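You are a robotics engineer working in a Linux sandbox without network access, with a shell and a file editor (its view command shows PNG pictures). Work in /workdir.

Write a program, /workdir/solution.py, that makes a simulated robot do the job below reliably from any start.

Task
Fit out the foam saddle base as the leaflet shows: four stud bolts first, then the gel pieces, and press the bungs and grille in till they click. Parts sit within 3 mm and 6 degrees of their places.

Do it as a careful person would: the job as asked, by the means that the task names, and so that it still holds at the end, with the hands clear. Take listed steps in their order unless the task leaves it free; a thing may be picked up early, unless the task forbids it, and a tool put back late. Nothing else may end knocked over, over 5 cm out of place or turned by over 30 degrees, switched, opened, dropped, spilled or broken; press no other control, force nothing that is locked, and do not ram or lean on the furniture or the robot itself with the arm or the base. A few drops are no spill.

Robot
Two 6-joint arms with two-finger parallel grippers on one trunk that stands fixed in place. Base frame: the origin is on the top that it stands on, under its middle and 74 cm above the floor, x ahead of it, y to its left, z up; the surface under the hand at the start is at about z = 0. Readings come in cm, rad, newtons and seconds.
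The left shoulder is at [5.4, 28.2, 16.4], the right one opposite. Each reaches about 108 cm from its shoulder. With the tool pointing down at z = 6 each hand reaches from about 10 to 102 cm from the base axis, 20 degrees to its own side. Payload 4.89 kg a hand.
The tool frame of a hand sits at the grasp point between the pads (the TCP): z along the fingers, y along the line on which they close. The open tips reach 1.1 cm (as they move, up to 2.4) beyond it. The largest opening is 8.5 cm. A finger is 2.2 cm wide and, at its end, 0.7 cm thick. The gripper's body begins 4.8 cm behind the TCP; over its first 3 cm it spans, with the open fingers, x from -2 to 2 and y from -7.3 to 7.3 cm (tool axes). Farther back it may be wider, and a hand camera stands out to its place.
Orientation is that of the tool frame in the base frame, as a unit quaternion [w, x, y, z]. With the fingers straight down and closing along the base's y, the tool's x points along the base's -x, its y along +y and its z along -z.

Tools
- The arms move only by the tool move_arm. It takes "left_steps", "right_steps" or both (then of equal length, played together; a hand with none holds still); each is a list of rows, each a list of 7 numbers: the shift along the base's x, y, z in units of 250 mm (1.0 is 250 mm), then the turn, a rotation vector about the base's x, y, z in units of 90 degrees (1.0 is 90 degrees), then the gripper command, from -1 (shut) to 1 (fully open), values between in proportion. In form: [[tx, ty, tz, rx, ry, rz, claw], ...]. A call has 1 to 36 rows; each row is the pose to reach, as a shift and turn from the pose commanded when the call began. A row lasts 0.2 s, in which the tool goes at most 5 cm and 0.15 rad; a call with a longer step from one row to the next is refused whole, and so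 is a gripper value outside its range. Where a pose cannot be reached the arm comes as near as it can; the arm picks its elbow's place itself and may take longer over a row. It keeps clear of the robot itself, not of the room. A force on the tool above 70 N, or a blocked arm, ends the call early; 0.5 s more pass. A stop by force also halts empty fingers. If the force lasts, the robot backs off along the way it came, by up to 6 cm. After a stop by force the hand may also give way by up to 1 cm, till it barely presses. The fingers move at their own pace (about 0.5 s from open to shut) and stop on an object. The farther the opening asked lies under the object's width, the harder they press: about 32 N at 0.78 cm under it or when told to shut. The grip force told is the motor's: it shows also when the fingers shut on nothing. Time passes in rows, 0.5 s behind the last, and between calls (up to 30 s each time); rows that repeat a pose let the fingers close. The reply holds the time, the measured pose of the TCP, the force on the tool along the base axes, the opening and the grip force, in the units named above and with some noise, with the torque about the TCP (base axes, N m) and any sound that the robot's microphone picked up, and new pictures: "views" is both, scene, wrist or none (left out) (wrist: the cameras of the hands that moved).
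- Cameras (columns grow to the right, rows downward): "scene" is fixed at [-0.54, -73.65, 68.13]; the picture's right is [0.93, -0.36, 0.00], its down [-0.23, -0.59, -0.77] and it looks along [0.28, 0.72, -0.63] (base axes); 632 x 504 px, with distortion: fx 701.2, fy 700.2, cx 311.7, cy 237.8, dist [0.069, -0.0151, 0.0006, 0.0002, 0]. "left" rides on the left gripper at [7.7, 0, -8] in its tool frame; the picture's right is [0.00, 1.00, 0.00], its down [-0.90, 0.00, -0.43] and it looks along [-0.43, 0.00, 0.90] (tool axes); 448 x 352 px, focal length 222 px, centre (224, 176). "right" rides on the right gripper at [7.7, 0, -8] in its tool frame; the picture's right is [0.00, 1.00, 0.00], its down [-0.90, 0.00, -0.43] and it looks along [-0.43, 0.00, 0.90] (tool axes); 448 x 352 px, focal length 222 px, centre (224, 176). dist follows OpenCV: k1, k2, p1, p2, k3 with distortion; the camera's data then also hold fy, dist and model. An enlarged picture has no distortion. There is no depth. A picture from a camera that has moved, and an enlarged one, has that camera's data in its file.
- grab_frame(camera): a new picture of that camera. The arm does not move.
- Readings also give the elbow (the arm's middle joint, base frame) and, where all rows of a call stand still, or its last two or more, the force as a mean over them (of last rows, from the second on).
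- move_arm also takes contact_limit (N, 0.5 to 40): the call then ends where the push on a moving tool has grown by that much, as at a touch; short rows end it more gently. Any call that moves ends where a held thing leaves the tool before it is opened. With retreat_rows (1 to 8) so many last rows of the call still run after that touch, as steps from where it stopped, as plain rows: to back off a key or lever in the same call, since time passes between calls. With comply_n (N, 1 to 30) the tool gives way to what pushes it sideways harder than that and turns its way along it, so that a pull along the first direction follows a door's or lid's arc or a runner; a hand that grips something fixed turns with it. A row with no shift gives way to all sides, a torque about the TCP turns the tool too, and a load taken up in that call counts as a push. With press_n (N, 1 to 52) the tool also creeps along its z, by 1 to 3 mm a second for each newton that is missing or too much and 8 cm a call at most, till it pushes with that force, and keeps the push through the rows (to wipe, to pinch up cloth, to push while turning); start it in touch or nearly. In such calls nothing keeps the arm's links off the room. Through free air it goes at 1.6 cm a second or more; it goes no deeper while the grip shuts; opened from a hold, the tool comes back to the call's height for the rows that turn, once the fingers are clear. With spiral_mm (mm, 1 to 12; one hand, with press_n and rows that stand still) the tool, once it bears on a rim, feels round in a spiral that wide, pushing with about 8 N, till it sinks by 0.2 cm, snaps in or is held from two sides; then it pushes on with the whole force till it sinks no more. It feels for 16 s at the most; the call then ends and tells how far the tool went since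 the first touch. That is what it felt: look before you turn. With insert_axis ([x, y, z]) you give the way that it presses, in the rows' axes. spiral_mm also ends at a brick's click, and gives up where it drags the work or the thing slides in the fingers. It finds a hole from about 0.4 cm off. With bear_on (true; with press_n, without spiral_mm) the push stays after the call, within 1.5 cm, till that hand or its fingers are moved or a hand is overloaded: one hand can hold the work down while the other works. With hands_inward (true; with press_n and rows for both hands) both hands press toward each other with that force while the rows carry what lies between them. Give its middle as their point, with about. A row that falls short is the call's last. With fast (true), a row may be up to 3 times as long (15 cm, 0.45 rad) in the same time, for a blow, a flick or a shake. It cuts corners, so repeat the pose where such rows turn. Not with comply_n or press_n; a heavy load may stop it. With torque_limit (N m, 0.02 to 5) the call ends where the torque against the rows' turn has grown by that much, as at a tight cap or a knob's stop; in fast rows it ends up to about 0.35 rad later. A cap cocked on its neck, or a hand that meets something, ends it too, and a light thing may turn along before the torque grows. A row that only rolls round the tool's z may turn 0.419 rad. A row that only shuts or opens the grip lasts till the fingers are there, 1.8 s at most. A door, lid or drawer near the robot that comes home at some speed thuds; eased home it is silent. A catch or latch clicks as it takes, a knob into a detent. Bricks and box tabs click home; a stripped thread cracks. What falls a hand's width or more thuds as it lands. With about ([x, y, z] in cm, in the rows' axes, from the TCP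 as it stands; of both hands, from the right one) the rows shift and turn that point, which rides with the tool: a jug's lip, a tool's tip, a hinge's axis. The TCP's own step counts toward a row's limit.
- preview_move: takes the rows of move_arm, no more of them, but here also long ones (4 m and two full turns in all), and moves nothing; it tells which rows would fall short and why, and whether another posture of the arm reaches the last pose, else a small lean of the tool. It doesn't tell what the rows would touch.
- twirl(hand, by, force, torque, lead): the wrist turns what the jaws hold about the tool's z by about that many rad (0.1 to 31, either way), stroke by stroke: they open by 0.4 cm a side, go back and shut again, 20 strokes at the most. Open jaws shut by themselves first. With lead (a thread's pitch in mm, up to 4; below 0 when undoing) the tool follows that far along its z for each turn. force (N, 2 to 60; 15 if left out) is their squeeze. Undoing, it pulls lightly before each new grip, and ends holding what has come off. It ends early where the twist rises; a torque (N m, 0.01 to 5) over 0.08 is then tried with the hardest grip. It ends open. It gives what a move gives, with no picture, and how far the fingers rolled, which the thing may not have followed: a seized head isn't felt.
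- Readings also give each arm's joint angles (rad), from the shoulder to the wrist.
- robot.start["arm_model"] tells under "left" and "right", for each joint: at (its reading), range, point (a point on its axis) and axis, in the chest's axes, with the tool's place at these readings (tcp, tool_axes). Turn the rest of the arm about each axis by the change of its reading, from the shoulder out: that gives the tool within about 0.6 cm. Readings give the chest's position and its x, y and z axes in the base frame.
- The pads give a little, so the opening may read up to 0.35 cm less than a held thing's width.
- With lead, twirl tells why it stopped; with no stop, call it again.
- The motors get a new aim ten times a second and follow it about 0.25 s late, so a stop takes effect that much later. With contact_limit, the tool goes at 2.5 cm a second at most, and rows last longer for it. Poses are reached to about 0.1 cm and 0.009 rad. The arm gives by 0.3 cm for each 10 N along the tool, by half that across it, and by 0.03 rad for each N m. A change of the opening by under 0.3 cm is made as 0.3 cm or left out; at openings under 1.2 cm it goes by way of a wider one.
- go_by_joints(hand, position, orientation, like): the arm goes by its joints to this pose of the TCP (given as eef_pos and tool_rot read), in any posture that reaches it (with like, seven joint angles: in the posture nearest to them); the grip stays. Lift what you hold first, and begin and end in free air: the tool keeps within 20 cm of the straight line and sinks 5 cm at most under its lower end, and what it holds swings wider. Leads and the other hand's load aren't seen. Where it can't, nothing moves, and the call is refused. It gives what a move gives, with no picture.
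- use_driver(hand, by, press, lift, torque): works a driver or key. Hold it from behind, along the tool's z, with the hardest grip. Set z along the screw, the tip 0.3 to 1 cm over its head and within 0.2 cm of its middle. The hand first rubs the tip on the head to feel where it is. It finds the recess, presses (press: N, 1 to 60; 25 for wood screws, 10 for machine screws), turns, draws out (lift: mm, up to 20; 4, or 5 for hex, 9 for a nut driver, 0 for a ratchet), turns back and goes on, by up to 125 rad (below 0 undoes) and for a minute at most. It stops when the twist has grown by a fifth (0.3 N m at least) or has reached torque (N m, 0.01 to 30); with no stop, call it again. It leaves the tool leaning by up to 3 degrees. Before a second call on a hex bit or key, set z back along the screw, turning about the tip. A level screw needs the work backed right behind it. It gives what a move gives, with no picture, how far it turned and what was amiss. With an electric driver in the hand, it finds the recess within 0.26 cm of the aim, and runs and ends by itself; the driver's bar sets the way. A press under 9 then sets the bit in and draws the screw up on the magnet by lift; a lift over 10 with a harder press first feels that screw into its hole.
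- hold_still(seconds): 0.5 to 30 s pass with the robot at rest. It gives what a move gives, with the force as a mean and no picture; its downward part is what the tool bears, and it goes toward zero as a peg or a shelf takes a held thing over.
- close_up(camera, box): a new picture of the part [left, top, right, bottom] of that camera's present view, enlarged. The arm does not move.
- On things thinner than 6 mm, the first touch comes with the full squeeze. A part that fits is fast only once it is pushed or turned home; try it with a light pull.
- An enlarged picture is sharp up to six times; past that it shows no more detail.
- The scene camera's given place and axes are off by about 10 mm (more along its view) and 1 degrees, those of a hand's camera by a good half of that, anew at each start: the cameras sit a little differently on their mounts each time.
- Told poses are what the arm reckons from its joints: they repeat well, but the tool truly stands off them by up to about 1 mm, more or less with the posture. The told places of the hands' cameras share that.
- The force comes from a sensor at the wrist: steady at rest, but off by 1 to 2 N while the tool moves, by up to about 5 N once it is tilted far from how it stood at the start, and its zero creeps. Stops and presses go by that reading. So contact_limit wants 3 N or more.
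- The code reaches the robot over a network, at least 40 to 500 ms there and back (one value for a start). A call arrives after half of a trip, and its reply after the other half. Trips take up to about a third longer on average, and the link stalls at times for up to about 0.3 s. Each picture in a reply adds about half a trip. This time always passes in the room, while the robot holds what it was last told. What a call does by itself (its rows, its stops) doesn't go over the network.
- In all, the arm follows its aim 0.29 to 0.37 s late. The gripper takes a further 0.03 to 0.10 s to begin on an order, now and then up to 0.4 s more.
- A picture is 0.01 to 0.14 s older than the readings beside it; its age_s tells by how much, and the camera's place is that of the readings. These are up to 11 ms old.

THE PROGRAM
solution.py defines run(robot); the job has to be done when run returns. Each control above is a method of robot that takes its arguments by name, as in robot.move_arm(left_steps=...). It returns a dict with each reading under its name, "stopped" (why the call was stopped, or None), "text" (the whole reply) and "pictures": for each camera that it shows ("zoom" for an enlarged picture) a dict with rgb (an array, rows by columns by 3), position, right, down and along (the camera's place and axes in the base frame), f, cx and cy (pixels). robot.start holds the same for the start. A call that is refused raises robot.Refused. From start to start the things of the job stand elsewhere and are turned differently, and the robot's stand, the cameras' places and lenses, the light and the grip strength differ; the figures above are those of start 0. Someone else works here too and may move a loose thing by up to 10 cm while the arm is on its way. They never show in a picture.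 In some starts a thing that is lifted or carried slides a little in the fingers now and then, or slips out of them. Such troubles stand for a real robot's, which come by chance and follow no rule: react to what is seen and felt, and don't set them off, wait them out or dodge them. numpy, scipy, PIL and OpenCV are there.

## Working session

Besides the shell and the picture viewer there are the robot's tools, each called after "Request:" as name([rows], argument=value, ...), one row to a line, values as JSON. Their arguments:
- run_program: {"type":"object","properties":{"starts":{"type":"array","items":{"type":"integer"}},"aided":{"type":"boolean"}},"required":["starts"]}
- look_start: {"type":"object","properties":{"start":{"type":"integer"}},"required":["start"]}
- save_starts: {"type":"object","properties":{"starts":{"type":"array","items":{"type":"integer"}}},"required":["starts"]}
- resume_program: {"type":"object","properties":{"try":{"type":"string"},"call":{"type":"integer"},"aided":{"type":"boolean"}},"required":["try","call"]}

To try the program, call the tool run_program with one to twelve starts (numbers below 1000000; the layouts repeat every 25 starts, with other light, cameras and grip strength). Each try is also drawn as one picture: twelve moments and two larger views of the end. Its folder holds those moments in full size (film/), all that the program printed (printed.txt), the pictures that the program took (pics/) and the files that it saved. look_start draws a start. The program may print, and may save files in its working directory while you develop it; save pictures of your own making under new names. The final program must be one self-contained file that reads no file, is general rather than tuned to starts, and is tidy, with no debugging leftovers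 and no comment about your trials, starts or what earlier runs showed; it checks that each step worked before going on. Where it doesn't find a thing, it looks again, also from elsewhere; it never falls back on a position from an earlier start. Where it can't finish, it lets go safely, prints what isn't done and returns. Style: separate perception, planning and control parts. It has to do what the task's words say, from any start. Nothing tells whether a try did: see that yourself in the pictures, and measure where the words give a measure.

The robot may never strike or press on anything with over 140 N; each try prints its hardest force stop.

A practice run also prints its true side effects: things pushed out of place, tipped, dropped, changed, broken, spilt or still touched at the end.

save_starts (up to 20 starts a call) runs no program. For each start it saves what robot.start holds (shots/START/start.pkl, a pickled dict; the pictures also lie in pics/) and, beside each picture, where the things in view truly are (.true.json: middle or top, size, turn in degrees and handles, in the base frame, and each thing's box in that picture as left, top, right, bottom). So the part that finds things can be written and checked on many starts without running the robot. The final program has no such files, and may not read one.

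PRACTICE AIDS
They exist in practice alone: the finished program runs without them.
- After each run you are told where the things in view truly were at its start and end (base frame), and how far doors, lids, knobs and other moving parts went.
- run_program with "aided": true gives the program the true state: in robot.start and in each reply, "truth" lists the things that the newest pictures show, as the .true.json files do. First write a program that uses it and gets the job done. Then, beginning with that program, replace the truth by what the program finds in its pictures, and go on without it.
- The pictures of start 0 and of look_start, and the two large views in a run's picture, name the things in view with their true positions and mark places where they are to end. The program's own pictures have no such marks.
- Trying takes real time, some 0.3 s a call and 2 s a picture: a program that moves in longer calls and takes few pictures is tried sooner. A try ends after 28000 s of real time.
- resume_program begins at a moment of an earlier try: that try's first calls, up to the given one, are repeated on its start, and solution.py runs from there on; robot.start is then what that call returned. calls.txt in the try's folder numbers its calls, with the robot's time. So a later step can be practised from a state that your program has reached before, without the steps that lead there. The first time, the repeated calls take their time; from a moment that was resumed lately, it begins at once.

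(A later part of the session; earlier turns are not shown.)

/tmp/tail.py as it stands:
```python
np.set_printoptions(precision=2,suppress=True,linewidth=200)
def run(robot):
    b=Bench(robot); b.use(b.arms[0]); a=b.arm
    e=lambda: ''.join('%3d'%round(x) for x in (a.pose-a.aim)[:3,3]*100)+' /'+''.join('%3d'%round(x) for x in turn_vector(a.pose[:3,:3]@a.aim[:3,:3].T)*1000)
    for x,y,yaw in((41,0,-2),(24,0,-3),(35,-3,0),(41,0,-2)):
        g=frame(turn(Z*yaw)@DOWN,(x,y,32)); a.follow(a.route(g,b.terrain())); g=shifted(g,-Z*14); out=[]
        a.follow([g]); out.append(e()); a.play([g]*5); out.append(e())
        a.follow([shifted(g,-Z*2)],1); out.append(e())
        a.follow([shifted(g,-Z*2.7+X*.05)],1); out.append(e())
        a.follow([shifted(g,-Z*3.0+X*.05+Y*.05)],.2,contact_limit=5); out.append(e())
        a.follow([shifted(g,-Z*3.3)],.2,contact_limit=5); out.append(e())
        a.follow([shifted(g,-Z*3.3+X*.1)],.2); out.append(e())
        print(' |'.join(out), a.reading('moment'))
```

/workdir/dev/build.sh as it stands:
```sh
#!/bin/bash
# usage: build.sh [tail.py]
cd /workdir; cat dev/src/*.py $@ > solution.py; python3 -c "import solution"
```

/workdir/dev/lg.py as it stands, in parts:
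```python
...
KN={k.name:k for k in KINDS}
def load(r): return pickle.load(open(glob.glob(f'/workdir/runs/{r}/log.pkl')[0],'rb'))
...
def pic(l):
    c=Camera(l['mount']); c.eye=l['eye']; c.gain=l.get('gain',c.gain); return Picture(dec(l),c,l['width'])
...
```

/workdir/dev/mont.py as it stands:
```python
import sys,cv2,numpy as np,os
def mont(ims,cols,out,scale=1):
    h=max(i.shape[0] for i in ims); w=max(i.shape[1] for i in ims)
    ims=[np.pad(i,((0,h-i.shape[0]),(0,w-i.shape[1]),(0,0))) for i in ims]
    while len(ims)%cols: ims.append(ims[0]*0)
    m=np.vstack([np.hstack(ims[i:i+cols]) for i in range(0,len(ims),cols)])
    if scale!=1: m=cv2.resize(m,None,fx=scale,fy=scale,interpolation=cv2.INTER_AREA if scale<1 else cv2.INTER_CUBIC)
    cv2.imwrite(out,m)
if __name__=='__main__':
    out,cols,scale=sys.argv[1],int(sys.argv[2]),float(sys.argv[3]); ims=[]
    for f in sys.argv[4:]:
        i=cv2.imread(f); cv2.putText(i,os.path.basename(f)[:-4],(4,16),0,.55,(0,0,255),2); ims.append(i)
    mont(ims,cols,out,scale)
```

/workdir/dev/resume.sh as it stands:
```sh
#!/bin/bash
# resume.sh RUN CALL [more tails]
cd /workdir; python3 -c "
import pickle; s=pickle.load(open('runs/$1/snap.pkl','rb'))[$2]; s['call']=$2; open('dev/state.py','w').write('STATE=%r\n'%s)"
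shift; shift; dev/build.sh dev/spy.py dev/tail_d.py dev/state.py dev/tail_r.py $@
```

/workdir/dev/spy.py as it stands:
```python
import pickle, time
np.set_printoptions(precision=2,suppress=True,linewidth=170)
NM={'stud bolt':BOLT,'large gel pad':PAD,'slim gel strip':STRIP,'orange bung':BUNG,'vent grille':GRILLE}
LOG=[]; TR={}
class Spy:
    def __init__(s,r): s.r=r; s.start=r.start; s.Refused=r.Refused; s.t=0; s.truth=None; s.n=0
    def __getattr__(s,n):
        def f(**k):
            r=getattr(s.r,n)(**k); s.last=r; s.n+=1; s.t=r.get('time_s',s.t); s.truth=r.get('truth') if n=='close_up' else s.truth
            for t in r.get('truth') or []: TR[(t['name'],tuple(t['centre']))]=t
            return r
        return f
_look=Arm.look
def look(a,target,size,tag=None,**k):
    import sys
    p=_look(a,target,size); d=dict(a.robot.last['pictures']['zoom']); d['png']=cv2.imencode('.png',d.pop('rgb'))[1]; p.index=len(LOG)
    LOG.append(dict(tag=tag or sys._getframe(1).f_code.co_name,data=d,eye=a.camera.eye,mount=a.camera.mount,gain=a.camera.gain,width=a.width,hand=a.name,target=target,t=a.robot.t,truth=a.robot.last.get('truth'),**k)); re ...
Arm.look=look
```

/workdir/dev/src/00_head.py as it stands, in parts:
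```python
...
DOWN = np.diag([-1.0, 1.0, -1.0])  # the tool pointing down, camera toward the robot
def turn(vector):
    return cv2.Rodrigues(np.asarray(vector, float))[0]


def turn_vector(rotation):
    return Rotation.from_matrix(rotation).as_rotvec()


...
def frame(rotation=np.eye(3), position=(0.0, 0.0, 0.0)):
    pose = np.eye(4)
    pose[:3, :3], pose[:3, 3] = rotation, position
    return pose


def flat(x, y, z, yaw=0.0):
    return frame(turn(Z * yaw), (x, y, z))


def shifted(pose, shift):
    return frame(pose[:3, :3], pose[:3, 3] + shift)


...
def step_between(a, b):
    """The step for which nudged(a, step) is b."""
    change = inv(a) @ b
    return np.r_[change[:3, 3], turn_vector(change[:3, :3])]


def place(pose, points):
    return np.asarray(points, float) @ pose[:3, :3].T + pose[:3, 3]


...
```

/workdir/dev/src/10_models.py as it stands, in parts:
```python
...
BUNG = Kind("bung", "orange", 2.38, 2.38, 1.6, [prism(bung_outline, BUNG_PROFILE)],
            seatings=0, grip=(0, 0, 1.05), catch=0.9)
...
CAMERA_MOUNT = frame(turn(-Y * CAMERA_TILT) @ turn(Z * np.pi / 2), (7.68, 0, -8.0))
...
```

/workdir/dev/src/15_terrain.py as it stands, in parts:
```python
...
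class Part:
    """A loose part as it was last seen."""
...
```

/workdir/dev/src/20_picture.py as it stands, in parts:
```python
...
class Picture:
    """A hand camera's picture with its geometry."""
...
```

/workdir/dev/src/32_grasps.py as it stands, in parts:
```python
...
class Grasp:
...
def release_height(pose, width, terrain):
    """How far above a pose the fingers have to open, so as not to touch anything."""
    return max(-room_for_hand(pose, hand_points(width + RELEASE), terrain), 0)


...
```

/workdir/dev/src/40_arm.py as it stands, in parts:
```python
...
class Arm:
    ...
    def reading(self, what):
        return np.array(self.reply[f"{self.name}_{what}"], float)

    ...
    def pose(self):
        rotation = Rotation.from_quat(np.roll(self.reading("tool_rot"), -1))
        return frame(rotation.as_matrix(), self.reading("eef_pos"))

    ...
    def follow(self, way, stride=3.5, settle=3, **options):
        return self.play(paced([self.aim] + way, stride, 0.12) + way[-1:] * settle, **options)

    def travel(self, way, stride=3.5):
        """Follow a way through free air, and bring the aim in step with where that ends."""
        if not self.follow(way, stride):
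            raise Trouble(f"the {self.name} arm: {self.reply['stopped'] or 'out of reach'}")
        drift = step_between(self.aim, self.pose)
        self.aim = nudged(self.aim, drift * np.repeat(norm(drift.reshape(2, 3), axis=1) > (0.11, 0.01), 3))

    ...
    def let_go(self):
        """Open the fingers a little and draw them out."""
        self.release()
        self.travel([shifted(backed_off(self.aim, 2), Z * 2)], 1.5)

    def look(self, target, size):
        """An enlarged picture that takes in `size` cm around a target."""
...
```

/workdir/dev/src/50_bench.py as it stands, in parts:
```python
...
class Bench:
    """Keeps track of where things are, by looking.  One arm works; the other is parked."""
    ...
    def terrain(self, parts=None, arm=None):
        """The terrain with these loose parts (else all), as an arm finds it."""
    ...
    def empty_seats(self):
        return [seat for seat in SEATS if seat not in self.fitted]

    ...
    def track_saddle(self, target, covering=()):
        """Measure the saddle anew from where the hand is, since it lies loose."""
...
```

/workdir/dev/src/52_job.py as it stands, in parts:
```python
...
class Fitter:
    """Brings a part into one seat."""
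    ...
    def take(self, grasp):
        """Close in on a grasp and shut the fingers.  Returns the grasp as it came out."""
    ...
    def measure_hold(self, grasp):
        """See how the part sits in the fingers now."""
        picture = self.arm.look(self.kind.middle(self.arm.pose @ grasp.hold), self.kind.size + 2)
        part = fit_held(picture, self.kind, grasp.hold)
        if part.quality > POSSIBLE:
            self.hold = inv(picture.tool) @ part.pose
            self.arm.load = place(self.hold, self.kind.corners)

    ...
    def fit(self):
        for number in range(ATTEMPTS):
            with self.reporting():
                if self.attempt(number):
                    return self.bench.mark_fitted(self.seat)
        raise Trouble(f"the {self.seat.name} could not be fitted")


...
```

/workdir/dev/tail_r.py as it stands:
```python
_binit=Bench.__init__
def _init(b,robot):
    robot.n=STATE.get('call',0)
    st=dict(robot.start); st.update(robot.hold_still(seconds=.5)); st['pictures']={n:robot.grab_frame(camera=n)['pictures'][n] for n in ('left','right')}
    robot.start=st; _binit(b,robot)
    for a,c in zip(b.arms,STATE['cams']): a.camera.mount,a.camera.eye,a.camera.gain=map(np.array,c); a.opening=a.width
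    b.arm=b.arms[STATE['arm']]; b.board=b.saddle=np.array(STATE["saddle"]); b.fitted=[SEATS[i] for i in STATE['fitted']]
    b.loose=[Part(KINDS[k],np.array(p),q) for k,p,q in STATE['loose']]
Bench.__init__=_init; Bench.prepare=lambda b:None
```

```bash
cd /workdir
cat > dev/tail_e.py <<'E'
class Done(Exception): pass
BUNG.catch=0.5
def _peck(self,homes,short):
    arm=self.arm; b=self.bench; rng=np.random.default_rng(1); goal=inv(b.saddle)@homes[0]@self.hold; hold0=self.hold; out=[]
    for i in range(16):
        home=b.saddle@goal@inv(self.hold); short=release_height(home,2.38,b.terrain()); o=np.r_[rng.normal(0,.06,2),0]
        home=shifted(home,o)
        arm.travel([shifted(home,Z*1.4)],1)
        p=shifted(home,Z*short)@self.hold
        tw=[shifted(p,Z*dz)@flat(0,0,0,a)@inv(self.hold) for a,dz in ((0,.4),(.3,.25),(-.3,0),(0,0))]
        free=arm.follow(tw,.2,contact_limit=10); h=arm.pose[2,3]-home[2,3]; F=arm.reading('wrist_force')
        arm.let_go(); arm.look(home[:3,3],10)
        t=min([t for t in SPY.truth if t['name']=='orange bung'],key=lambda t:norm(t['centre']-home[:3,3]))
        out.append('o%.2f h%.2f F%.0f %s z%.1f t%d'%(norm(o),h,norm(F),'' if free else 'STOP',t['centre'][2]-7.3,t['tilt']))
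        if t['tilt']>12 or norm((t['centre']-home[:3,3])[:2])>.6: break
        g=shifted(home,Z*(t['centre'][2]-7.3)); arm.travel([shifted(g,Z)],1.5); gr=self.take(Grasp(g,hold0,3.2,2.38,0)); arm.travel([shifted(g,Z*3)],1)
        self.measure_hold(gr); b.track_saddle(place(b.saddle@goal,Z),Part(self.kind,arm.pose@self.hold).solids)
    print(' | '.join(out))
    raise Done
Fitter.peck=_peck
Fitter.set_down=lambda s,g:None
def _run(robot):
    b=Bench(robot)
    with suppress(Done): Fitter(b,b.empty_seats[0]).fit()
E
dev/resume.sh 024_start144 308 dev/tail_e.py
```

```text
(no output)
```

Request:
resume_program(try="024_start144", call=308, aided=true)

```text
start 144: the program ran to its end; ended at 588 s after 35 calls; force stops 0; side effects: none; picture: runs/026_start144/film.png
truly, at the start (base frame, cm): stud bolt middle [17.6, 15.0, 2.4], turned 68.0 degrees; stud bolt middle [16.8, 25.8, 2.4], turned 46.0 degrees; stud bolt middle [29.0, 19.0, 3.6], turned -90.0 degrees; stud bolt middle [29.0, 24.0, 3.6], turned -90.0 degrees; large gel pad middle [16.7, -11.9, 1.5], turned -69.0 degrees; large gel pad middle [22.3, -28.1, 2.0], turned -154.0 degrees; slim gel strip middle [40.9, -14.7, 2.0], turned 3.0 degrees; slim gel strip middle [37.9, -28.0, 2.0], turned 125.0 degrees; orange bung middle [38.4, 14.0, 2.0], turned -66.0 degrees; orange bung middle [39.0, 24.5, 2.0], turned -36.0 degrees; vent grille middle [47.2, 15.7, 2.0], turned 43.0 degrees; gel leaflet middle [63.1, -0.4, 13.3], turned -89.0 degrees; foam saddle base middle [36.2, 0.0, 5.2], turned -90.0 degrees; yellow cloth middle [37.6, 48.2, 1.8], its own corners [[26.0, 44.4, 0.1], [35.1, 47.7, 0.1], [49.4, 57.6, 0.1], [38.7, 43.6, 5.5]], 21% lying open; gel work board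 middle [35.5, 0.0, 2.3], turned -90.0 degrees
truly, at the end (base frame, cm): stud bolt middle [45.7, -0.1, 4.0], turned 107.0 degrees; stud bolt middle [41.6, -0.1, 4.0], turned 103.0 degrees; large gel pad middle [28.4, 5.2, 7.3], turned -91.0 degrees; large gel pad middle [28.3, -5.1, 7.3], turned -91.0 degrees; slim gel strip middle [36.0, 3.6, 7.3], turned 64.0 degrees; slim gel strip middle [35.9, -3.7, 7.3], turned -65.0 degrees; orange bung middle [38.4, 14.0, 2.0], turned -66.0 degrees; orange bung middle [52.8, 1.7, 1.6], turned -97.0 degrees; vent grille middle [47.2, 15.7, 2.0], turned 43.0 degrees; foam saddle base middle [35.9, -0.1, 5.2], turned -91.0 degrees; gel work board middle [35.5, 0.0, 2.3], turned -90.0 degrees; gel leaflet middle [63.1, -0.4, 13.3], turned -89.0 degrees
o0.05 h0.64 F3  z0.9 t9 | o0.08 h0.92 F2 STOP z-5.7 t45
t 588 cpu 3 pics 9 previews [0, 4]
```

```bash
cd /workdir; ls runs | tail -3; cat dev/src/30*
```

```text
024_start153
025_start144
026_start144
# ======================================================================================
# Planning
# ======================================================================================

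TRAVEL_MARGIN, TRAVEL_HEIGHT = 1.8, 7.0   # the latter clears a standing bolt
BODY_POINTS = np.vstack([box_points(*box, 2.5) for box in BODY_BOXES])
LINK_POINTS = LINK_RADIUS * unit(box_points((-1, 1), (-1, 1), (-1, 0), 1.0))


@lru_cache(maxsize=256)
def hand_points(opening):
    """Points on the hand in the tool frame, closest together on the finger tips."""
    pitches = np.repeat([0.3, 0.6, 1.2, 2.0], 2)
    return np.vstack([box_points(*box, pitch) for box, pitch in zip(finger_boxes(opening), pitches)]
                     + [BODY_POINTS])


@dataclass
class Posture:
    heading: float      # of the upright plane in which the arm folds
    roll: float         # of the hand; at 0 its camera faces away from the shoulder
    links: np.ndarray   # points on the wrist and the forearm
    strain: float       # grows toward the ends of the arm's range


class Linkage:
    """The kinematics of one arm, with its elbow up."""

    def __init__(self, base):
        self.base, self.inward = base, -np.sign(base[1])
        swung_out = flat(*base[:2], 0, -self.inward * np.radians(120))
        self.parked = swung_out @ frame(DOWN, (44, WRIST_OFFSET * self.inward, 32))
        self.parked_shoulder = place(swung_out, at_height(disc(8) + (0, 14 * self.inward), 60))
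        self.plinth = at_height(disc(PLINTH_RADIUS) + base[:2], PLINTH_TOP)

    def posture(self, pose):
        """The arm's posture for a tool pose, or None if that is out of its range."""
        along = pose[:3, 2]
        wrist = pose[:3, 3] - HAND_LENGTH * along - self.base
        distance = norm(wrist[:2])
        if distance < WRIST_OFFSET + 6:
            return None
        heading = bearing(wrist) - self.inward * np.arcsin(WRIST_OFFSET / distance)
        ahead, across, _ = turn(Z * heading).T
        neck = unit(np.cross(along, across))
        cuff = wrist - WRIST_LENGTH * neck
        out, span = cuff @ ahead, np.hypot(cuff @ ahead, cuff[2])
        roll = np.arctan2(np.cross(neck, pose[:3, 0]) @ along, -neck @ pose[:3, 0])
        if not (16 < span < UPPER_ARM + FOREARM - 1.5 and out > 6
                and abs(roll) < 2.9 and abs(along @ across) < 0.88):
            return None
        rise = np.arctan2(cuff[2], out) + np.arccos(
            (UPPER_ARM ** 2 + span ** 2 - FOREARM ** 2) / (2 * UPPER_ARM * span))
        elbow = UPPER_ARM * (ahead * np.cos(rise) + Z * np.sin(rise))
        chain = [wrist, cuff, ahead * out + Z * cuff[2], elbow]
        spine = self.base + np.vstack([np.linspace(a, b, 5) for a, b in zip(chain, chain[1:])])
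        strain = (roll / 2.9) ** 4 + max(24 - span, span - 72, 0) / 8
        return Posture(heading, roll, (spine[:, None] + LINK_POINTS).reshape(-1, 3), strain)

    def coordinates(self, pose):
        """A pose as distance, bearing, height, yaw and lean, the yaw wound as the wrist is."""
        lean = turn_between(-Z, pose[:3, 2])
        offset, posture = pose[:3, 3] - self.base, self.posture(pose)
        wound = posture.heading + posture.roll if posture else bearing(offset)
        yaw = wound + wrap(bearing(lean.T @ -pose[:3, 0]) - wound)
        return np.r_[norm(offset[:2]), bearing(offset), pose[2, 3], yaw, turn_vector(lean)]

    def pose_at(self, coordinates):
        distance, angle, z, yaw, *lean = coordinates
        return frame(turn(lean) @ turn(Z * yaw) @ DOWN,
                     self.base * (1, 1, 0) + turn(Z * angle) @ (distance, 0, z))


def strain_at(linkage, pose, terrain):
    """How awkward a pose is for the arm; infinite if it is out of range or a link touches."""
    posture = linkage.posture(pose)
    if posture is None or terrain.clearance(posture.links, TRAVEL_MARGIN) < 1:
        return np.inf
    return posture.strain


def routes(linkage, start, goal, terrain, shape):
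    """Ways, as lists of poses, on which the points `shape` of the tool clear the terrain."""
    first, last = linkage.coordinates(start), linkage.coordinates(goal)
    distance = norm(goal[:2, 3] - start[:2, 3])
    count = int(max(distance / 1.5, norm(last[3:] - first[3:]) / 0.1)) + 2
    arc = [linkage.pose_at(each) for each in np.linspace(first, last, count)]
    line = np.linspace(start[:3, 3], goal[:3, 3], count)
    bounds = np.maximum(abs(line).max(0), (OPEN_SPACE, 60, np.inf))
    for extra, bow in product((0, 8, 18), (0, 1, 2)):
        way = [frame(pose[:3, :3], np.clip(at + bow * (pose[:3, 3] - at), -bounds, bounds))
               for pose, at in zip(arc, line)]
        heights = line[:, 2].copy()
        for i, pose in enumerate(way):
            points, posture = place(pose, shape), linkage.posture(pose)
            points = np.vstack([points, posture.links]) if posture else points
            heights[i] += max(TRAVEL_MARGIN - terrain.clearance(points, TRAVEL_MARGIN) + extra,
                              TRAVEL_HEIGHT - points[:, 2].min() + extra, 0)
        for _ in range(10 * count):
            heights[1:-1] = np.maximum(heights[1:-1], (heights[:-2] + heights[2:]) / 2)
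        way = [shifted(pose, Z * (z - pose[2, 3])) for pose, z in zip(way, heights)]
        if all(linkage.posture(pose) for pose in way[2:]):
            yield way + [goal]


def paced(way, stride, swing):
    """Poses along a way, at most stride cm and swing rad apart, easing in and out."""
    steps = np.array([step_between(a, b) for a, b in zip(way, way[1:])])
    lengths = np.maximum(norm(steps[:, :3], axis=1) / stride, norm(steps[:, 3:], axis=1) / swing)
    ends = np.cumsum(lengths + 1e-6)
    rows = np.arange(int(ends[-1]) + 3)
    done = np.cumsum(np.minimum(np.minimum(rows, rows[::-1]) + 1, 3))
    marks = done / done[-1] * ends[-1]
    legs = np.minimum(np.searchsorted(ends, marks), len(steps) - 1)
    return [nudged(way[i], steps[i] * (1 - (ends[i] - mark) / (lengths[i] + 1e-6)))
            for i, mark in zip(legs, marks)]


def camera_views(terrain, target, distance, yaw, tilt):
    """Tool poses that aim the camera at a target: as asked (in degrees), then others."""
    shape = hand_points(FULL_OPENING)
    for swerve, (farther, lower) in product((0, 30, -30, 70, -70), ((0, 0), (8, 10), (18, 20))):
        rotation = (turn(Z * np.radians(yaw + swerve))
                    @ turn(Y * (CAMERA_TILT - np.radians(tilt + lower))) @ DOWN)
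        pose = frame(rotation, target - rotation @ place(CAMERA_MOUNT, Z * (distance + farther)))
        if terrain.clearance(place(pose, shape), TRAVEL_MARGIN) > TRAVEL_MARGIN:
            yield pose


def close_views(linkage, terrain, target, offset, yaw):
    """Tool poses with the target at about this offset from the tool, best first.

    A good one is upright, near the given yaw, and has nothing in its line of sight.
    """
    shape, around, ranked = hand_points(FULL_OPENING), target + at_height(disc(1.2), 0), []
    for change, lean in np.radians(list(product(range(-180, 180, 20), (0, 25, -20, 50)))):
        rotation = turn(Z * (yaw + change)) @ turn(Y * lean) @ DOWN
        pose = frame(rotation, target - rotation @ offset)
        lift = max(TRAVEL_MARGIN - terrain.clearance(place(pose, shape), TRAVEL_MARGIN), 0)
        pose = shifted(pose, Z * lift)
        hidden = terrain.hides(around, (pose @ CAMERA_MOUNT)[:3, 3]).mean()
        ranked.append((strain_at(linkage, pose, terrain) + 0.3 * abs(change) + 1.5 * abs(lean)
                       + 0.15 * lift + 3 * hidden, pose))
    return cheapest_first(ranked)
```

```bash
cd /workdir; cat > dev/tail_e.py <<'E'
class Done(Exception): pass
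def _peck(self,homes,short):
    arm=self.arm; b=self.bench; rng=np.random.default_rng(1); goal=inv(b.saddle)@homes[0]@self.hold; out=[]
    arm.travel([shifted(arm.aim,Z*2),shifted(homes[0],Z*4)],1)
    for i in range(14):
        h0=self.hold; self.measure_hold(Grasp(None,h0,0,0,0)); sl=step_between(h0,self.hold)
        if i: out[-1]+=' sw%.0f sl%.2f'%(np.degrees(norm(sl[3:5])),norm(sl[:3]))
        b.track_saddle(place(b.saddle@goal,Z),Part(self.kind,arm.pose@self.hold).solids)
        o=np.r_[rng.normal(0,.07,2),0]; home=shifted(b.saddle@goal@inv(self.hold),o)
        arm.travel([shifted(home,Z*1.4)],1)
        p=home@self.hold
        tw=[shifted(p,Z*dz)@flat(0,0,0,a)@inv(self.hold) for a,dz in ((0,1.1),(.3,.95),(-.3,.8),(.3,.65),(0,.6))]
        free=arm.follow(tw,.2); h=arm.pose[2,3]-home[2,3]; F=arm.reading('wrist_force')
        out.append('o%.2f h%.2f F%.0f/%.0f'%(norm(o),h,norm(F[:2]),F[2]))
        if h<.82: arm.follow([shifted(home,Z*.1)],.2); out[-1]+=' h%.2f'%(arm.pose[2,3]-home[2,3])
        arm.travel([shifted(home,Z*4)],1)
    print('\n'.join(out))
    raise Done
Fitter.peck=_peck
Fitter.set_down=lambda s,g:None
def _run(robot):
    b=Bench(robot)
    with suppress(Done): Fitter(b,b.empty_seats[0]).fit()
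E
dev/resume.sh 024_start144 308 dev/tail_e.py
```

```text
(no output)
```

Request:
resume_program(try="024_start144", call=308, aided=true)

```text
start 144: the program ran to its end; ended at 738 s after 104 calls; force stops 0; side effects: gel bung1 is still touched; picture: runs/027_start144/film.png
truly, at the start (base frame, cm): stud bolt middle [17.6, 15.0, 2.4], turned 68.0 degrees; stud bolt middle [16.8, 25.8, 2.4], turned 46.0 degrees; stud bolt middle [29.0, 19.0, 3.6], turned -90.0 degrees; stud bolt middle [29.0, 24.0, 3.6], turned -90.0 degrees; large gel pad middle [16.7, -11.9, 1.5], turned -69.0 degrees; large gel pad middle [22.3, -28.1, 2.0], turned -154.0 degrees; slim gel strip middle [40.9, -14.7, 2.0], turned 3.0 degrees; slim gel strip middle [37.9, -28.0, 2.0], turned 125.0 degrees; orange bung middle [38.4, 14.0, 2.0], turned -66.0 degrees; orange bung middle [39.0, 24.5, 2.0], turned -36.0 degrees; vent grille middle [47.2, 15.7, 2.0], turned 43.0 degrees; gel leaflet middle [63.1, -0.4, 13.3], turned -89.0 degrees; foam saddle base middle [36.2, 0.0, 5.2], turned -90.0 degrees; yellow cloth middle [37.6, 48.2, 1.8], its own corners [[26.0, 44.4, 0.1], [35.1, 47.7, 0.1], [49.4, 57.6, 0.1], [38.7, 43.6, 5.5]], 21% lying open; gel work board middle [35.5, 0.0, 2.3], turned -90.0 degrees
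truly, at the end (base frame, cm): stud bolt middle [45.5, -0.7, 4.0], turned 104.0 degrees; stud bolt middle [41.4, -0.4, 4.0], turned 99.0 degrees; large gel pad middle [28.5, 5.4, 7.3], turned -93.0 degrees; large gel pad middle [28.0, -4.9, 7.3], turned -94.0 degrees; slim gel strip middle [36.0, 3.5, 7.3], turned 62.0 degrees; slim gel strip middle [35.6, -3.8, 7.3], turned -67.0 degrees; orange bung middle [38.4, 14.0, 2.0], turned -66.0 degrees; orange bung middle [45.3, -0.9, 11.3], turned -179.0 degrees; vent grille middle [47.2, 15.7, 2.0], turned 43.0 degrees; foam saddle base middle [35.7, -0.1, 5.2], turned -93.0 degrees; gel work board middle [35.5, 0.0, 2.3], turned -90.0 degrees; gel leaflet middle [63.1, -0.4, 13.3], turned -89.0 degrees
o0.06 h0.68 F3/2 h0.42 sw1 sl0.03
o0.09 h0.89 F2/8 sw2 sl0.06
o0.07 h0.76 F4/3 h0.75 sw1 sl0.06
o0.06 h0.81 F3/5 h0.75 sw2 sl0.09
o0.03 h0.66 F3/2 h0.64 sw1 sl0.04
o0.04 h0.70 F3/2 h0.50 sw4 sl0.06
o0.05 h0.77 F1/6 h0.69 sw12 sl0.24
o0.05 h1.03 F3/9 sw1 sl0.07
o0.02 h1.00 F3/9 sw1 sl0.04
o0.06 h1.00 F3/9 sw1 sl0.03
o0.02 h0.99 F3/10 sw1 sl0.03
o0.11 h0.74 F6/3 h0.46 sw0 sl0.01
o0.23 h1.01 F1/10 sw0 sl0.01
o0.03 h1.03 F1/10
t 738 cpu 5 pics 34 previews [0, 4]
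```

```bash
cd /workdir; cat dev/lg.py | head -40; cd dev; cat > t12.py <<'E'
import pickle,sys,numpy as np,cv2
L=pickle.load(open('/workdir/runs/%s/log.pkl'%sys.argv[1],'rb'))
np.set_printoptions(precision=2,suppress=True,linewidth=170)
for i,e in enumerate(L):
    T=e['truth'] or []
    if 'hold' in e:
        mid=e['pose'][:3,3]+.8*e['pose'][:3,2]
        t=min([t for t in T if t['name']=='orange bung'],key=lambda t:np.linalg.norm(t['centre']-mid))
        print(i,'held',mid,'err',mid-t['centre'],'tilt',t['tilt'],'est %.0f'%np.degrees(np.arccos(e['pose'][2,2])))
    elif 'saddle' in e and 'sq' in e:
        s=e['saddle']; seat=s[:3,3]+11.2*s[:3,0]
        b=[t for t in T if t['name']=='stud bolt']; b=min(b,key=lambda t:np.linalg.norm(t['centre']-seat)) if b else None
        sd=[t for t in T if 'saddle' in t['name']][0]
        print(i,'   seat',seat[:2],'q%.2f'%e['sq'],'err',(seat-b['centre'])[:2] if b else None,'sad err',(s[:3,3]+1.2*s[:3,0]-sd['centre'])[:2],'yaw %.1f'%np.degrees(np.arctan2(s[1,0],s[0,0])))
print(t)
E
python3 t12.py 027_start144
```

```text
import sys;sys.path[:0]=['/workdir','/workdir/dev']
from solution import *
from mont import mont
import pickle,time,glob
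np.set_printoptions(precision=3,suppress=True,linewidth=170)
KN={k.name:k for k in KINDS}
def load(r): return pickle.load(open(glob.glob(f'/workdir/runs/{r}/log.pkl')[0],'rb'))
def dec(l):
    return l['data'] if 'rgb' in l['data'] else dict(l['data'],rgb=cv2.imdecode(l['data']['png'],1))
def pic(l):
    c=Camera(l['mount']); c.eye=l['eye']; c.gain=l.get('gain',c.gain); return Picture(dec(l),c,l['width'])
def raw(l): return np.ascontiguousarray(dec(l)['rgb'][:,:,::-1])
def draw(p,parts,im=None,col=(0,0,255)):
    im=p.rgb[:,:,::-1].astype(np.uint8).copy() if im is None else im
    for q in parts:
        for u in silhouette(p,q.kind.solids,q.pose,.1)[1]: cv2.circle(im,tuple(np.clip(u,-99,999).round().astype(int)),0,col,-1)
    return im
def crops(tr,part,size=300):
    ims=[]
    for e in tr.edges(part.pose,.05,tr.plain):
        p=e.picture; c=p.project(part.middle); r=(max(part.kind.length,part.kind.height)/2+.7)*p.scale(part.middle); k=size/2/r
        if not e.sought: continue
        im=cv2.warpAffine(p.rgb[:,:,::-1].astype(np.uint8),np.array([[k,0,size/2-k*c[0]],[0,k,size/2-k*c[1]]]),(size,size),flags=cv2.INTER_CUBIC)
        for u in silhouette(p,part.kind.solids,part.pose)[1]: cv2.circle(im,tuple(((u-c)*k+size/2).round().astype(int)),0,(0,0,255),-1)
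        for u in e.pixels: cv2.circle(im,tuple(((u-c)*k+size/2).round().astype(int)),1,(0,255,0),-1)
        cv2.putText(im,'%.2f'%agreement(part.pose,[e],.6+.008*p.scale(part.middle)),(3,14),0,.5,(0,255,255)); ims.append(im)
    return ims
NM={'stud bolt':BOLT,'large gel pad':PAD,'slim gel strip':STRIP,'orange bung':BUNG,'vent grille':GRILLE}
3 held [45.61 -0.28 11.19] err [-0.09  0.02 -0.01] tilt 3 est 5
4    seat [45.85 -0.07] q0.88 err [-0.05 -0.07] sad err [-0.25 -0.01] yaw -0.3
5 held [43.22 -0.24  8.68] err [-0.08 -0.04 -0.02] tilt 0 est 0
6 held [45.69 -0.32 11.33] err [-0.11 -0.02 -0.07] tilt 0 est 0
7    seat [45.84 -0.1 ] q0.87 err [-0.06 -0.1 ] sad err [-0.26 -0.04] yaw -0.4
8 held [45.68 -0.26 11.26] err [-0.12  0.04 -0.04] tilt 3 est 1
9    seat [45.67 -0.32] q0.87 err [-0.13 -0.02] sad err [-0.23 -0.02] yaw -1.2
10 held [45.52 -0.62 11.25] err [-0.08 -0.02 -0.05] tilt 9 est 2
11    seat [45.68 -0.45] q0.83 err [-0.12  0.05] sad err [-0.21  0.03] yaw -1.6
12 held [45.57 -0.63 11.31] err [-0.13 -0.03 -0.09] tilt 10 est 1
13    seat [45.68 -0.53] q0.86 err [-0.12  0.07] sad err [-0.21 -0.  ] yaw -1.9
14 held [45.41 -0.74 11.24] err [-0.19 -0.04 -0.16] tilt 13 est 2
15    seat [45.63 -0.5 ] q0.85 err [-0.07  0.  ] sad err [-0.27  0.02] yaw -1.8
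16 held [45.45 -0.69 11.33] err [-0.15 -0.09 -0.17] tilt 14 est 1
17    seat [45.59 -0.51] q0.89 err [-0.11  0.09] sad err [-0.2  -0.06] yaw -2.0
18 held [45.39 -0.69 11.34] err [-0.11 -0.09 -0.16] tilt 13 est 4
19    seat [45.48 -0.63] q0.88 err [-0.12 -0.03] sad err [-0.21 -0.07] yaw -2.6
20 held [45.25 -0.73 11.49] err [-0.15  0.07  0.09] tilt 12 est 12
21    seat [45.43 -0.57] q0.89 err [-0.07  0.03] sad err [-0.26 -0.02] yaw -2.6
22 held [45.17 -0.73 11.22] err [-0.13  0.07  0.02] tilt 2 est 1
23    seat [45.43 -0.6 ] q0.89 err [-0.07 -0.  ] sad err [-0.26  0.01] yaw -2.9
24 held [45.2  -0.86 11.2 ] err [-0.1   0.04 -0.  ] tilt 2 est 1
25    seat [45.42 -0.63] q0.84 err [-0.08 -0.03] sad err [-0.27 -0.01] yaw -3.0
26 held [45.16 -0.84 11.23] err [-0.14  0.06 -0.07] tilt 2 est 1
27    seat [45.42 -0.63] q0.88 err [-0.08 -0.03] sad err [-0.26 -0.01] yaw -3.0
28 held [45.2  -0.83 11.23] err [-0.1   0.07 -0.07] tilt 2 est 1
29    seat [45.43 -0.62] q0.94 err [-0.07 -0.02] sad err [-0.26  0.02] yaw -3.1
30 held [45.31 -0.75 11.3 ] err [-0.09  0.05 -0.  ] tilt 1 est 1
31    seat [45.42 -0.64] q0.86 err [-0.08  0.06] sad err [-0.26 -0.02] yaw -3.0
32 held [45.02 -0.94 11.27] err [-0.08  0.06 -0.03] tilt 1 est 0
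33    seat [45.42 -0.63] q0.86 err [-0.08  0.07] sad err [-0.27  0.01] yaw -3.1
{'name': 'orange bung', 'centre': [45.1, -1.0, 11.3], 'size': [2.4, 2.4, 1.6], 'yaw': -179.0, 'tilt': 1, 'foot_top_z': [10.4, 12.1]}
```

```bash
cd /workdir; head -4 runs/025_start144/printed.txt; cd dev; cat > t13.py <<'E'
from lg import *
L=load(sys.argv[1])
for i,e in list(enumerate(L))[int(sys.argv[2]):int(sys.argv[3])]:
    p=pic(e)
    if 'hold' in e:
        h=inv(p.tool)@e['pose']
        print(i,'tool',p.tool[:3,3],'lean',p.tool[:2,2],'given',e['hold'][:3,3],'found',h[:3,3],'part',e['pose'][:3,3])
    elif 'sq' in e and 'saddle' in e: print(i,'tool',p.tool[:3,3],'seat',place(e['saddle'],(11.2,0,0)))
print(L[0]['mount'],L[0]['eye'],CAMERA_MOUNT,sep='\n')
E
python3 t13.py 027_start144 3 12;  python3 t13.py 024_start144 75 79 | head -5; sed -n 20,32p ../runs/027_start144/calls.txt | cut -c1-200
```

```text
 slide [0.09 0.24 0.01 0.   0.01 0.  ] seat moved [-0.01 -0.01 -0.  ]
[0. 0.] xy [-0.08 -0.03] h 0.95 F [-0.2 -0.8 -4.5] M [-1.6  2.5  2. ] at [0.6 0.4] 0
[0.08 0.  ] xy [ 0.09 -0.02] h 0.78 F [ 0.9  1.2 -1.6] M [11.3 -8.7 -1. ] at [-5.4 -7. ] 0
[0.   0.08] xy [-0.    0.08] h 0.89 F [ 0.6 -1.4 -4.9] M [-8.  -3.6  1. ] at [-0.7  1.6] 0
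3 tool [45.713 -0.232 13.391] lean [ 0.001 -0.005] given [-0.022  0.     2.896] found [-0.018 -0.08   3.001] part [45.638 -0.222 10.39 ]
4 tool [45.713 -0.231 13.381] seat [45.85  -0.073  7.496]
5 tool [43.29  -0.256 11.4  ] lean [-0.002 -0.011] given [ 0.056 -0.     3.473] found [ 0.013 -0.081  3.516] part [43.219 -0.241  7.883]
6 tool [45.765 -0.326 14.063] lean [-0.002 -0.011] given [ 0.013 -0.081  3.516] found [ 0.007 -0.078  3.53 ] part [45.693 -0.318 10.533]
7 tool [45.764 -0.326 14.063] seat [45.842 -0.1    7.498]
8 tool [45.79  -0.23  13.988] lean [-0.011 -0.018] given [ 0.007 -0.078  3.53 ] found [-0.02  -0.085  3.524] part [45.667 -0.266 10.465]
9 tool [45.79  -0.23  13.988] seat [45.667 -0.319  7.497]
10 tool [45.615 -0.553 14.016] lean [-0.001 -0.02 ] given [-0.02  -0.085  3.524] found [-0.061 -0.096  3.564] part [45.497 -0.623 10.453]
11 tool [45.615 -0.552 14.016] seat [45.683 -0.445  7.497]
[[ 0.    -0.903 -0.429  7.81 ]
 [ 1.     0.001 -0.002 -0.03 ]
 [ 0.002 -0.429  0.903 -8.   ]
 [ 0.     0.     0.     1.   ]]
[[ 1.    -0.007 -0.01  -0.64 ]
 [ 0.007  1.    -0.001 -0.097]
 [ 0.01   0.001  1.     0.155]
 [ 0.     0.     0.     1.   ]]
[[ 0.    -0.903 -0.43   7.68 ]
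 [ 1.     0.     0.     0.   ]
 [ 0.    -0.43   0.903 -8.   ]
 [ 0.     0.     0.     1.   ]]
75 tool [45.656 -0.169 13.46 ] lean [-0.004 -0.008] given [-0.054  0.     2.955] found [-0.056 -0.068  2.958] part [45.558 -0.207 10.502]
76 tool [45.657 -0.169 13.459] seat [45.831 -0.094  7.498]
77 tool [43.262 -0.195 11.318] lean [-0.004 -0.008] given [-0.013 -0.     3.422] found [ 0.034 -0.069  3.457] part [43.206 -0.158  7.861]
78 tool [45.593 -0.264 13.702] lean [-0.006 -0.011] given [-0.013 -0.     3.422] found [-0.211 -0.124  3.079] part [45.36  -0.417 10.626]
[[ 0.    -0.903 -0.429  7.81 ]
20 32.1 s preview_move
21 36.6 s move_arm
22 36.8 s close_up
23 37.1 s preview_move
24 40.5 s move_arm
25 40.6 s close_up
26 42.1 s preview_move
27 45.7 s move_arm
28 45.8 s close_up
29 46.1 s preview_move
30 48.8 s move_arm
31 49.0 s close_up
32 49.2 s preview_move
```

```bash
cd /workdir
cat > dev/tail_m.py <<'E'
np.set_printoptions(precision=2,suppress=True,linewidth=170)
def run(robot):
    b=Bench(robot); arm=b.arms[0]
    def P(r): 
        k,arm.reply=arm.reply,r; p=arm.pose; arm.reply=k; return p
    def d(pose,data):
        t=Picture(data,arm.camera,8).tool; s=step_between(pose,t); return np.r_[s[:3],s[3:]*100]
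    print('mount',arm.camera.mount[:3,3],b.arms[1].camera.mount[:3,3])
    def show(tag):
        r=robot.close_up(camera='left',box=[100,100,300,260]); g=robot.grab_frame(camera='left'); h=robot.hold_still(seconds=1)
        print(tag,'zoom',d(arm.pose,r['pictures']['zoom'])[:3],'full',d(arm.pose,g['pictures']['left'])[:3],'later',d(P(h),g['pictures']['left']),'aim',step_between(arm.aim,P(h))[:3],'left_eef_pos' in r)
    show('start')
    for x,y,z,yaw in [(40,20,30,0),(40,5,30,-1),(40,0,25,-2),(30,10,25,.5)]:
        arm.travel([frame(turn(Z*yaw)@DOWN,(x,y,z))]); show(yaw)
E
dev/build.sh dev/tail_m.py
```

```text
(no output)
```

Request:
run_program(starts=[144,145], aided=true)

```text
start 144: the program ran to its end; ended at 27 s after 20 calls; force stops 0; side effects: none; picture: runs/028_start144/film.png
truly, at the start (base frame, cm): stud bolt middle [17.6, 15.0, 2.4], turned 68.0 degrees; stud bolt middle [16.8, 25.8, 2.4], turned 46.0 degrees; stud bolt middle [29.0, 19.0, 3.6], turned -90.0 degrees; stud bolt middle [29.0, 24.0, 3.6], turned -90.0 degrees; large gel pad middle [16.7, -11.9, 1.5], turned -69.0 degrees; large gel pad middle [22.3, -28.1, 2.0], turned -154.0 degrees; slim gel strip middle [40.9, -14.7, 2.0], turned 3.0 degrees; slim gel strip middle [37.9, -28.0, 2.0], turned 125.0 degrees; orange bung middle [38.4, 14.0, 2.0], turned -66.0 degrees; orange bung middle [39.0, 24.5, 2.0], turned -36.0 degrees; vent grille middle [47.2, 15.7, 2.0], turned 43.0 degrees; gel leaflet middle [63.1, -0.4, 13.3], turned -89.0 degrees; foam saddle base middle [36.2, 0.0, 5.2], turned -90.0 degrees; yellow cloth middle [37.6, 48.2, 1.8], its own corners [[26.0, 44.4, 0.1], [35.1, 47.7, 0.1], [49.4, 57.6, 0.1], [38.7, 43.6, 5.5]], 21%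 lying open; gel work board middle [35.5, 0.0, 2.3], turned -90.0 degrees
truly, at the end (base frame, cm): stud bolt middle [17.6, 15.0, 2.4], turned 68.0 degrees; stud bolt middle [16.8, 25.8, 2.4], turned 46.0 degrees; stud bolt middle [29.0, 19.0, 3.6], turned -90.0 degrees; stud bolt middle [29.0, 24.0, 3.6], turned -90.0 degrees; large gel pad middle [16.7, -11.9, 1.5], turned -69.0 degrees; large gel pad middle [22.3, -28.1, 2.0], turned -154.0 degrees; slim gel strip middle [40.9, -14.7, 2.0], turned 3.0 degrees; slim gel strip middle [37.9, -28.0, 2.0], turned 125.0 degrees; orange bung middle [38.4, 14.0, 2.0], turned -66.0 degrees; orange bung middle [39.0, 24.5, 2.0], turned -36.0 degrees; vent grille middle [47.2, 15.7, 2.0], turned 43.0 degrees; foam saddle base middle [36.2, 0.0, 5.2], turned -90.0 degrees; gel work board middle [35.5, 0.0, 2.3], turned -90.0 degrees; gel leaflet middle [63.1, -0.4, 13.3], turned -89.0 degrees
mount [ 7.81 -0.03 -8.  ] [ 7.72 -0.03 -8.04]
start zoom [ 0.   -0.01  0.01] full [ 0.   -0.01  0.01] later [ 0.   -0.    0.    0.04  0.04 -0.01] aim [ 0.   -0.01  0.01] False
0 zoom [-0.03  0.    0.01] full [-0.03  0.    0.01] later [-0.03  0.    0.01  0.01  0.03 -0.02] aim [ 0.02  0.   -0.01] False
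-1 zoom [-0.1  -0.06 -0.03] full [-0.09 -0.05 -0.03] later [-0.09 -0.05 -0.03 -0.01 -0.1   0.1 ] aim [ 0.03 -0.01  0.  ] False
-2 zoom [-0.21 -0.05 -0.05] full [-0.21 -0.05 -0.05] later [-0.21 -0.05 -0.05 -0.23 -0.25 -0.02] aim [ 0.03 -0.06  0.  ] False
0.5 zoom [-0.05  0.08  0.03] full [-0.05  0.07  0.03] later [-0.04  0.08  0.03 -0.18 -0.12 -0.17] aim [ 0.01  0.03 -0.02] False

start 145: the program ran to its end; ended at 30 s after 20 calls; force stops 0; side effects: none; picture: runs/028_start145/film.png
truly, at the start (base frame, cm): stud bolt middle [24.0, 19.0, 3.6], turned -90.0 degrees; stud bolt middle [24.0, 24.0, 3.6], turned -90.0 degrees; stud bolt middle [30.2, 14.2, 3.6], turned -97.0 degrees; stud bolt middle [29.0, 24.0, 3.6], turned -90.0 degrees; large gel pad middle [14.3, -11.1, 0.8], turned -165.0 degrees; large gel pad middle [20.5, -29.2, 2.0], turned 36.0 degrees; slim gel strip middle [38.3, -18.2, 2.0], turned 31.0 degrees; slim gel strip middle [38.3, -25.8, 2.0], turned 42.0 degrees; orange bung middle [36.5, 17.0, 2.0], turned -90.0 degrees; orange bung middle [39.7, 22.1, 2.0], turned -4.0 degrees; vent grille middle [45.6, 15.4, 2.0], turned 63.0 degrees; gel leaflet middle [63.0, 1.1, 13.3], turned -91.0 degrees; foam saddle base middle [36.2, 0.0, 5.2], turned -90.0 degrees; yellow cloth middle [37.6, 48.2, 1.8], its own corners [[26.0, 44.4, 0.1], [35.1, 47.7, 0.1], [49.4, 57.6, 0.1], [38.7, 43.6, 5.5]], 21% lying open; gel work board middle [35.5, 0.0, 2.3], turned -90.0 degrees
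truly, at the end (base frame, cm): stud bolt middle [24.0, 19.0, 3.6], turned -90.0 degrees; stud bolt middle [24.0, 24.0, 3.6], turned -90.0 degrees; stud bolt middle [30.2, 14.2, 3.6], turned -97.0 degrees; stud bolt middle [29.0, 24.0, 3.6], turned -90.0 degrees; large gel pad middle [14.3, -11.1, 0.8], turned -165.0 degrees; large gel pad middle [20.5, -29.2, 2.0], turned 36.0 degrees; slim gel strip middle [38.3, -18.2, 2.0], turned 31.0 degrees; slim gel strip middle [38.3, -25.8, 2.0], turned 42.0 degrees; orange bung middle [36.5, 17.0, 2.0], turned -90.0 degrees; orange bung middle [39.7, 22.1, 2.0], turned -4.0 degrees; vent grille middle [45.6, 15.4, 2.0], turned 63.0 degrees; foam saddle base middle [36.2, 0.0, 5.2], turned -90.0 degrees; gel work board middle [35.5, 0.0, 2.3], turned -90.0 degrees; gel leaflet middle [63.0, 1.1, 13.3], turned -91.0 degrees
mount [ 7.67  0.13 -7.98] [ 7.74  0.06 -8.07]
start zoom [-0. -0. -0.] full [-0. -0. -0.] later [-0.   -0.   -0.    0.01 -0.02  0.  ] aim [0. 0. 0.] False
0 zoom [ 0.01 -0.02 -0.  ] full [ 0.01 -0.02 -0.  ] later [ 0.02 -0.02 -0.    0.02 -0.02 -0.02] aim [-0.04  0.01 -0.01] False
-1 zoom [ 0.12 -0.07  0.  ] full [ 0.12 -0.07  0.  ] later [ 0.12 -0.07  0.    0.07  0.08  0.03] aim [ 0.02  0.04 -0.02] False
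-2 zoom [ 0.16 -0.17  0.03] full [ 0.16 -0.17  0.02] later [ 0.16 -0.17  0.02  0.26  0.23 -0.03] aim [ 0.03 -0.05 -0.04] False
0.5 zoom [-0.06 -0.04  0.  ] full [-0.06 -0.04  0.01] later [-0.06 -0.04  0.01  0.01 -0.08 -0.03] aim [ 0.02  0.   -0.05] False
```

```bash
cd /workdir
cd dev; cat > t14.py <<'E'
from lg import *
rows=[]
for f in sorted(glob.glob('/workdir/runs/02[1-4]*/log.pkl')):
    L=pickle.load(open(f,'rb'))
    for hand in ('left','right'):
        E=[e for e in L if e['hand']==hand]
        if not E: continue
        m=E[0]['mount']; D=[]
        for e in E:
            if 'hold' in e and e['kind']!='large gel pad':
                d=e['data']; told=frame(Rotation.from_matrix(np.c_[d['right'],d['down'],d['along']]).as_matrix(),d['position'])
                k=KN[e['kind']]; D.append([place(inv(told@inv(M))@e['pose'],k.grip)[1] for M in (m,CAMERA_MOUNT)])
        if len(D)>2: rows.append(np.r_[m[:3,3],np.degrees(turn_vector(m[:3,:3]@CAMERA_MOUNT[:3,:3].T)),np.median(D,0)])
rows=np.array(rows); print(len(rows)); print(rows.mean(0)); print(rows.std(0)); print(abs(rows-rows.mean(0)).max(0)); print(np.corrcoef(rows[:,1],rows[:,6])[0,1])
R=[]
for f in glob.glob('/workdir/shots/*/start.pkl'):
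    s=pickle.load(open(f,'rb'))
    for n in ('left','right'):
        d=s['pictures'][n]; told=frame(Rotation.from_matrix(np.c_[d['right'],d['down'],d['along']]).as_matrix(),d['position'])
        p=frame(Rotation.from_quat(np.roll(s[n+'_tool_rot'],-1)).as_matrix(),s[n+'_eef_pos']); m=inv(p)@told
        R.append(np.r_[m[:3,3],np.degrees(turn_vector(m[:3,:3]@CAMERA_MOUNT[:3,:3].T))])
R=np.array(R); print(len(R),R.mean(0),R.std(0),abs(R-R.mean(0)).max(0),sep='\n')
E
cd ..; dev/build.sh; cd dev; python3 t14.py; grep -n "mount\|\.tool" src/*.py | cut -c1-150
```

```text
28
[ 7.724  0.016 -8.017  0.003 -0.014 -0.01   0.015 -0.001]
[0.062 0.06  0.03  0.048 0.055 0.05  0.065 0.017]
[0.15  0.114 0.057 0.11  0.11  0.144 0.126 0.033]
0.9498896125744721
50
[ 7.663 -0.004 -8.017  0.008 -0.008  0.017]
[0.062 0.052 0.027 0.057 0.058 0.049]
[0.167 0.111 0.059 0.149 0.134 0.143]
src/20_picture.py:14:    def __init__(self, mount):
src/20_picture.py:15:        self.mount = mount        # its told pose on the tool
src/20_picture.py:27:        self.tool = self.told @ inv(camera.mount)
src/20_picture.py:33:        boxes = [place(self.tool, list(product(*box))) for box in finger_boxes(opening)]
src/24_saddle.py:101:    """The camera's offset on its mount and the saddle's pose, from views all round it."""
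src/28_checks.py:11:        fit = tracker.fit(nudged(picture.tool @ pivot, np.array(step, float)), slack, reaches)
src/28_checks.py:23:        slide = step_between(picture.tool @ pivot, fit.pose @ inv(hold) @ pivot)
src/40_arm.py:145:        lens, camera = self.lens, self.pose @ self.camera.mount @ self.camera.eye
src/50_bench.py:103:        """Find how the working hand's camera sits on its mount, and its colour cast."""
src/52_job.py:103:            self.hold = inv(picture.tool) @ part.pose
```

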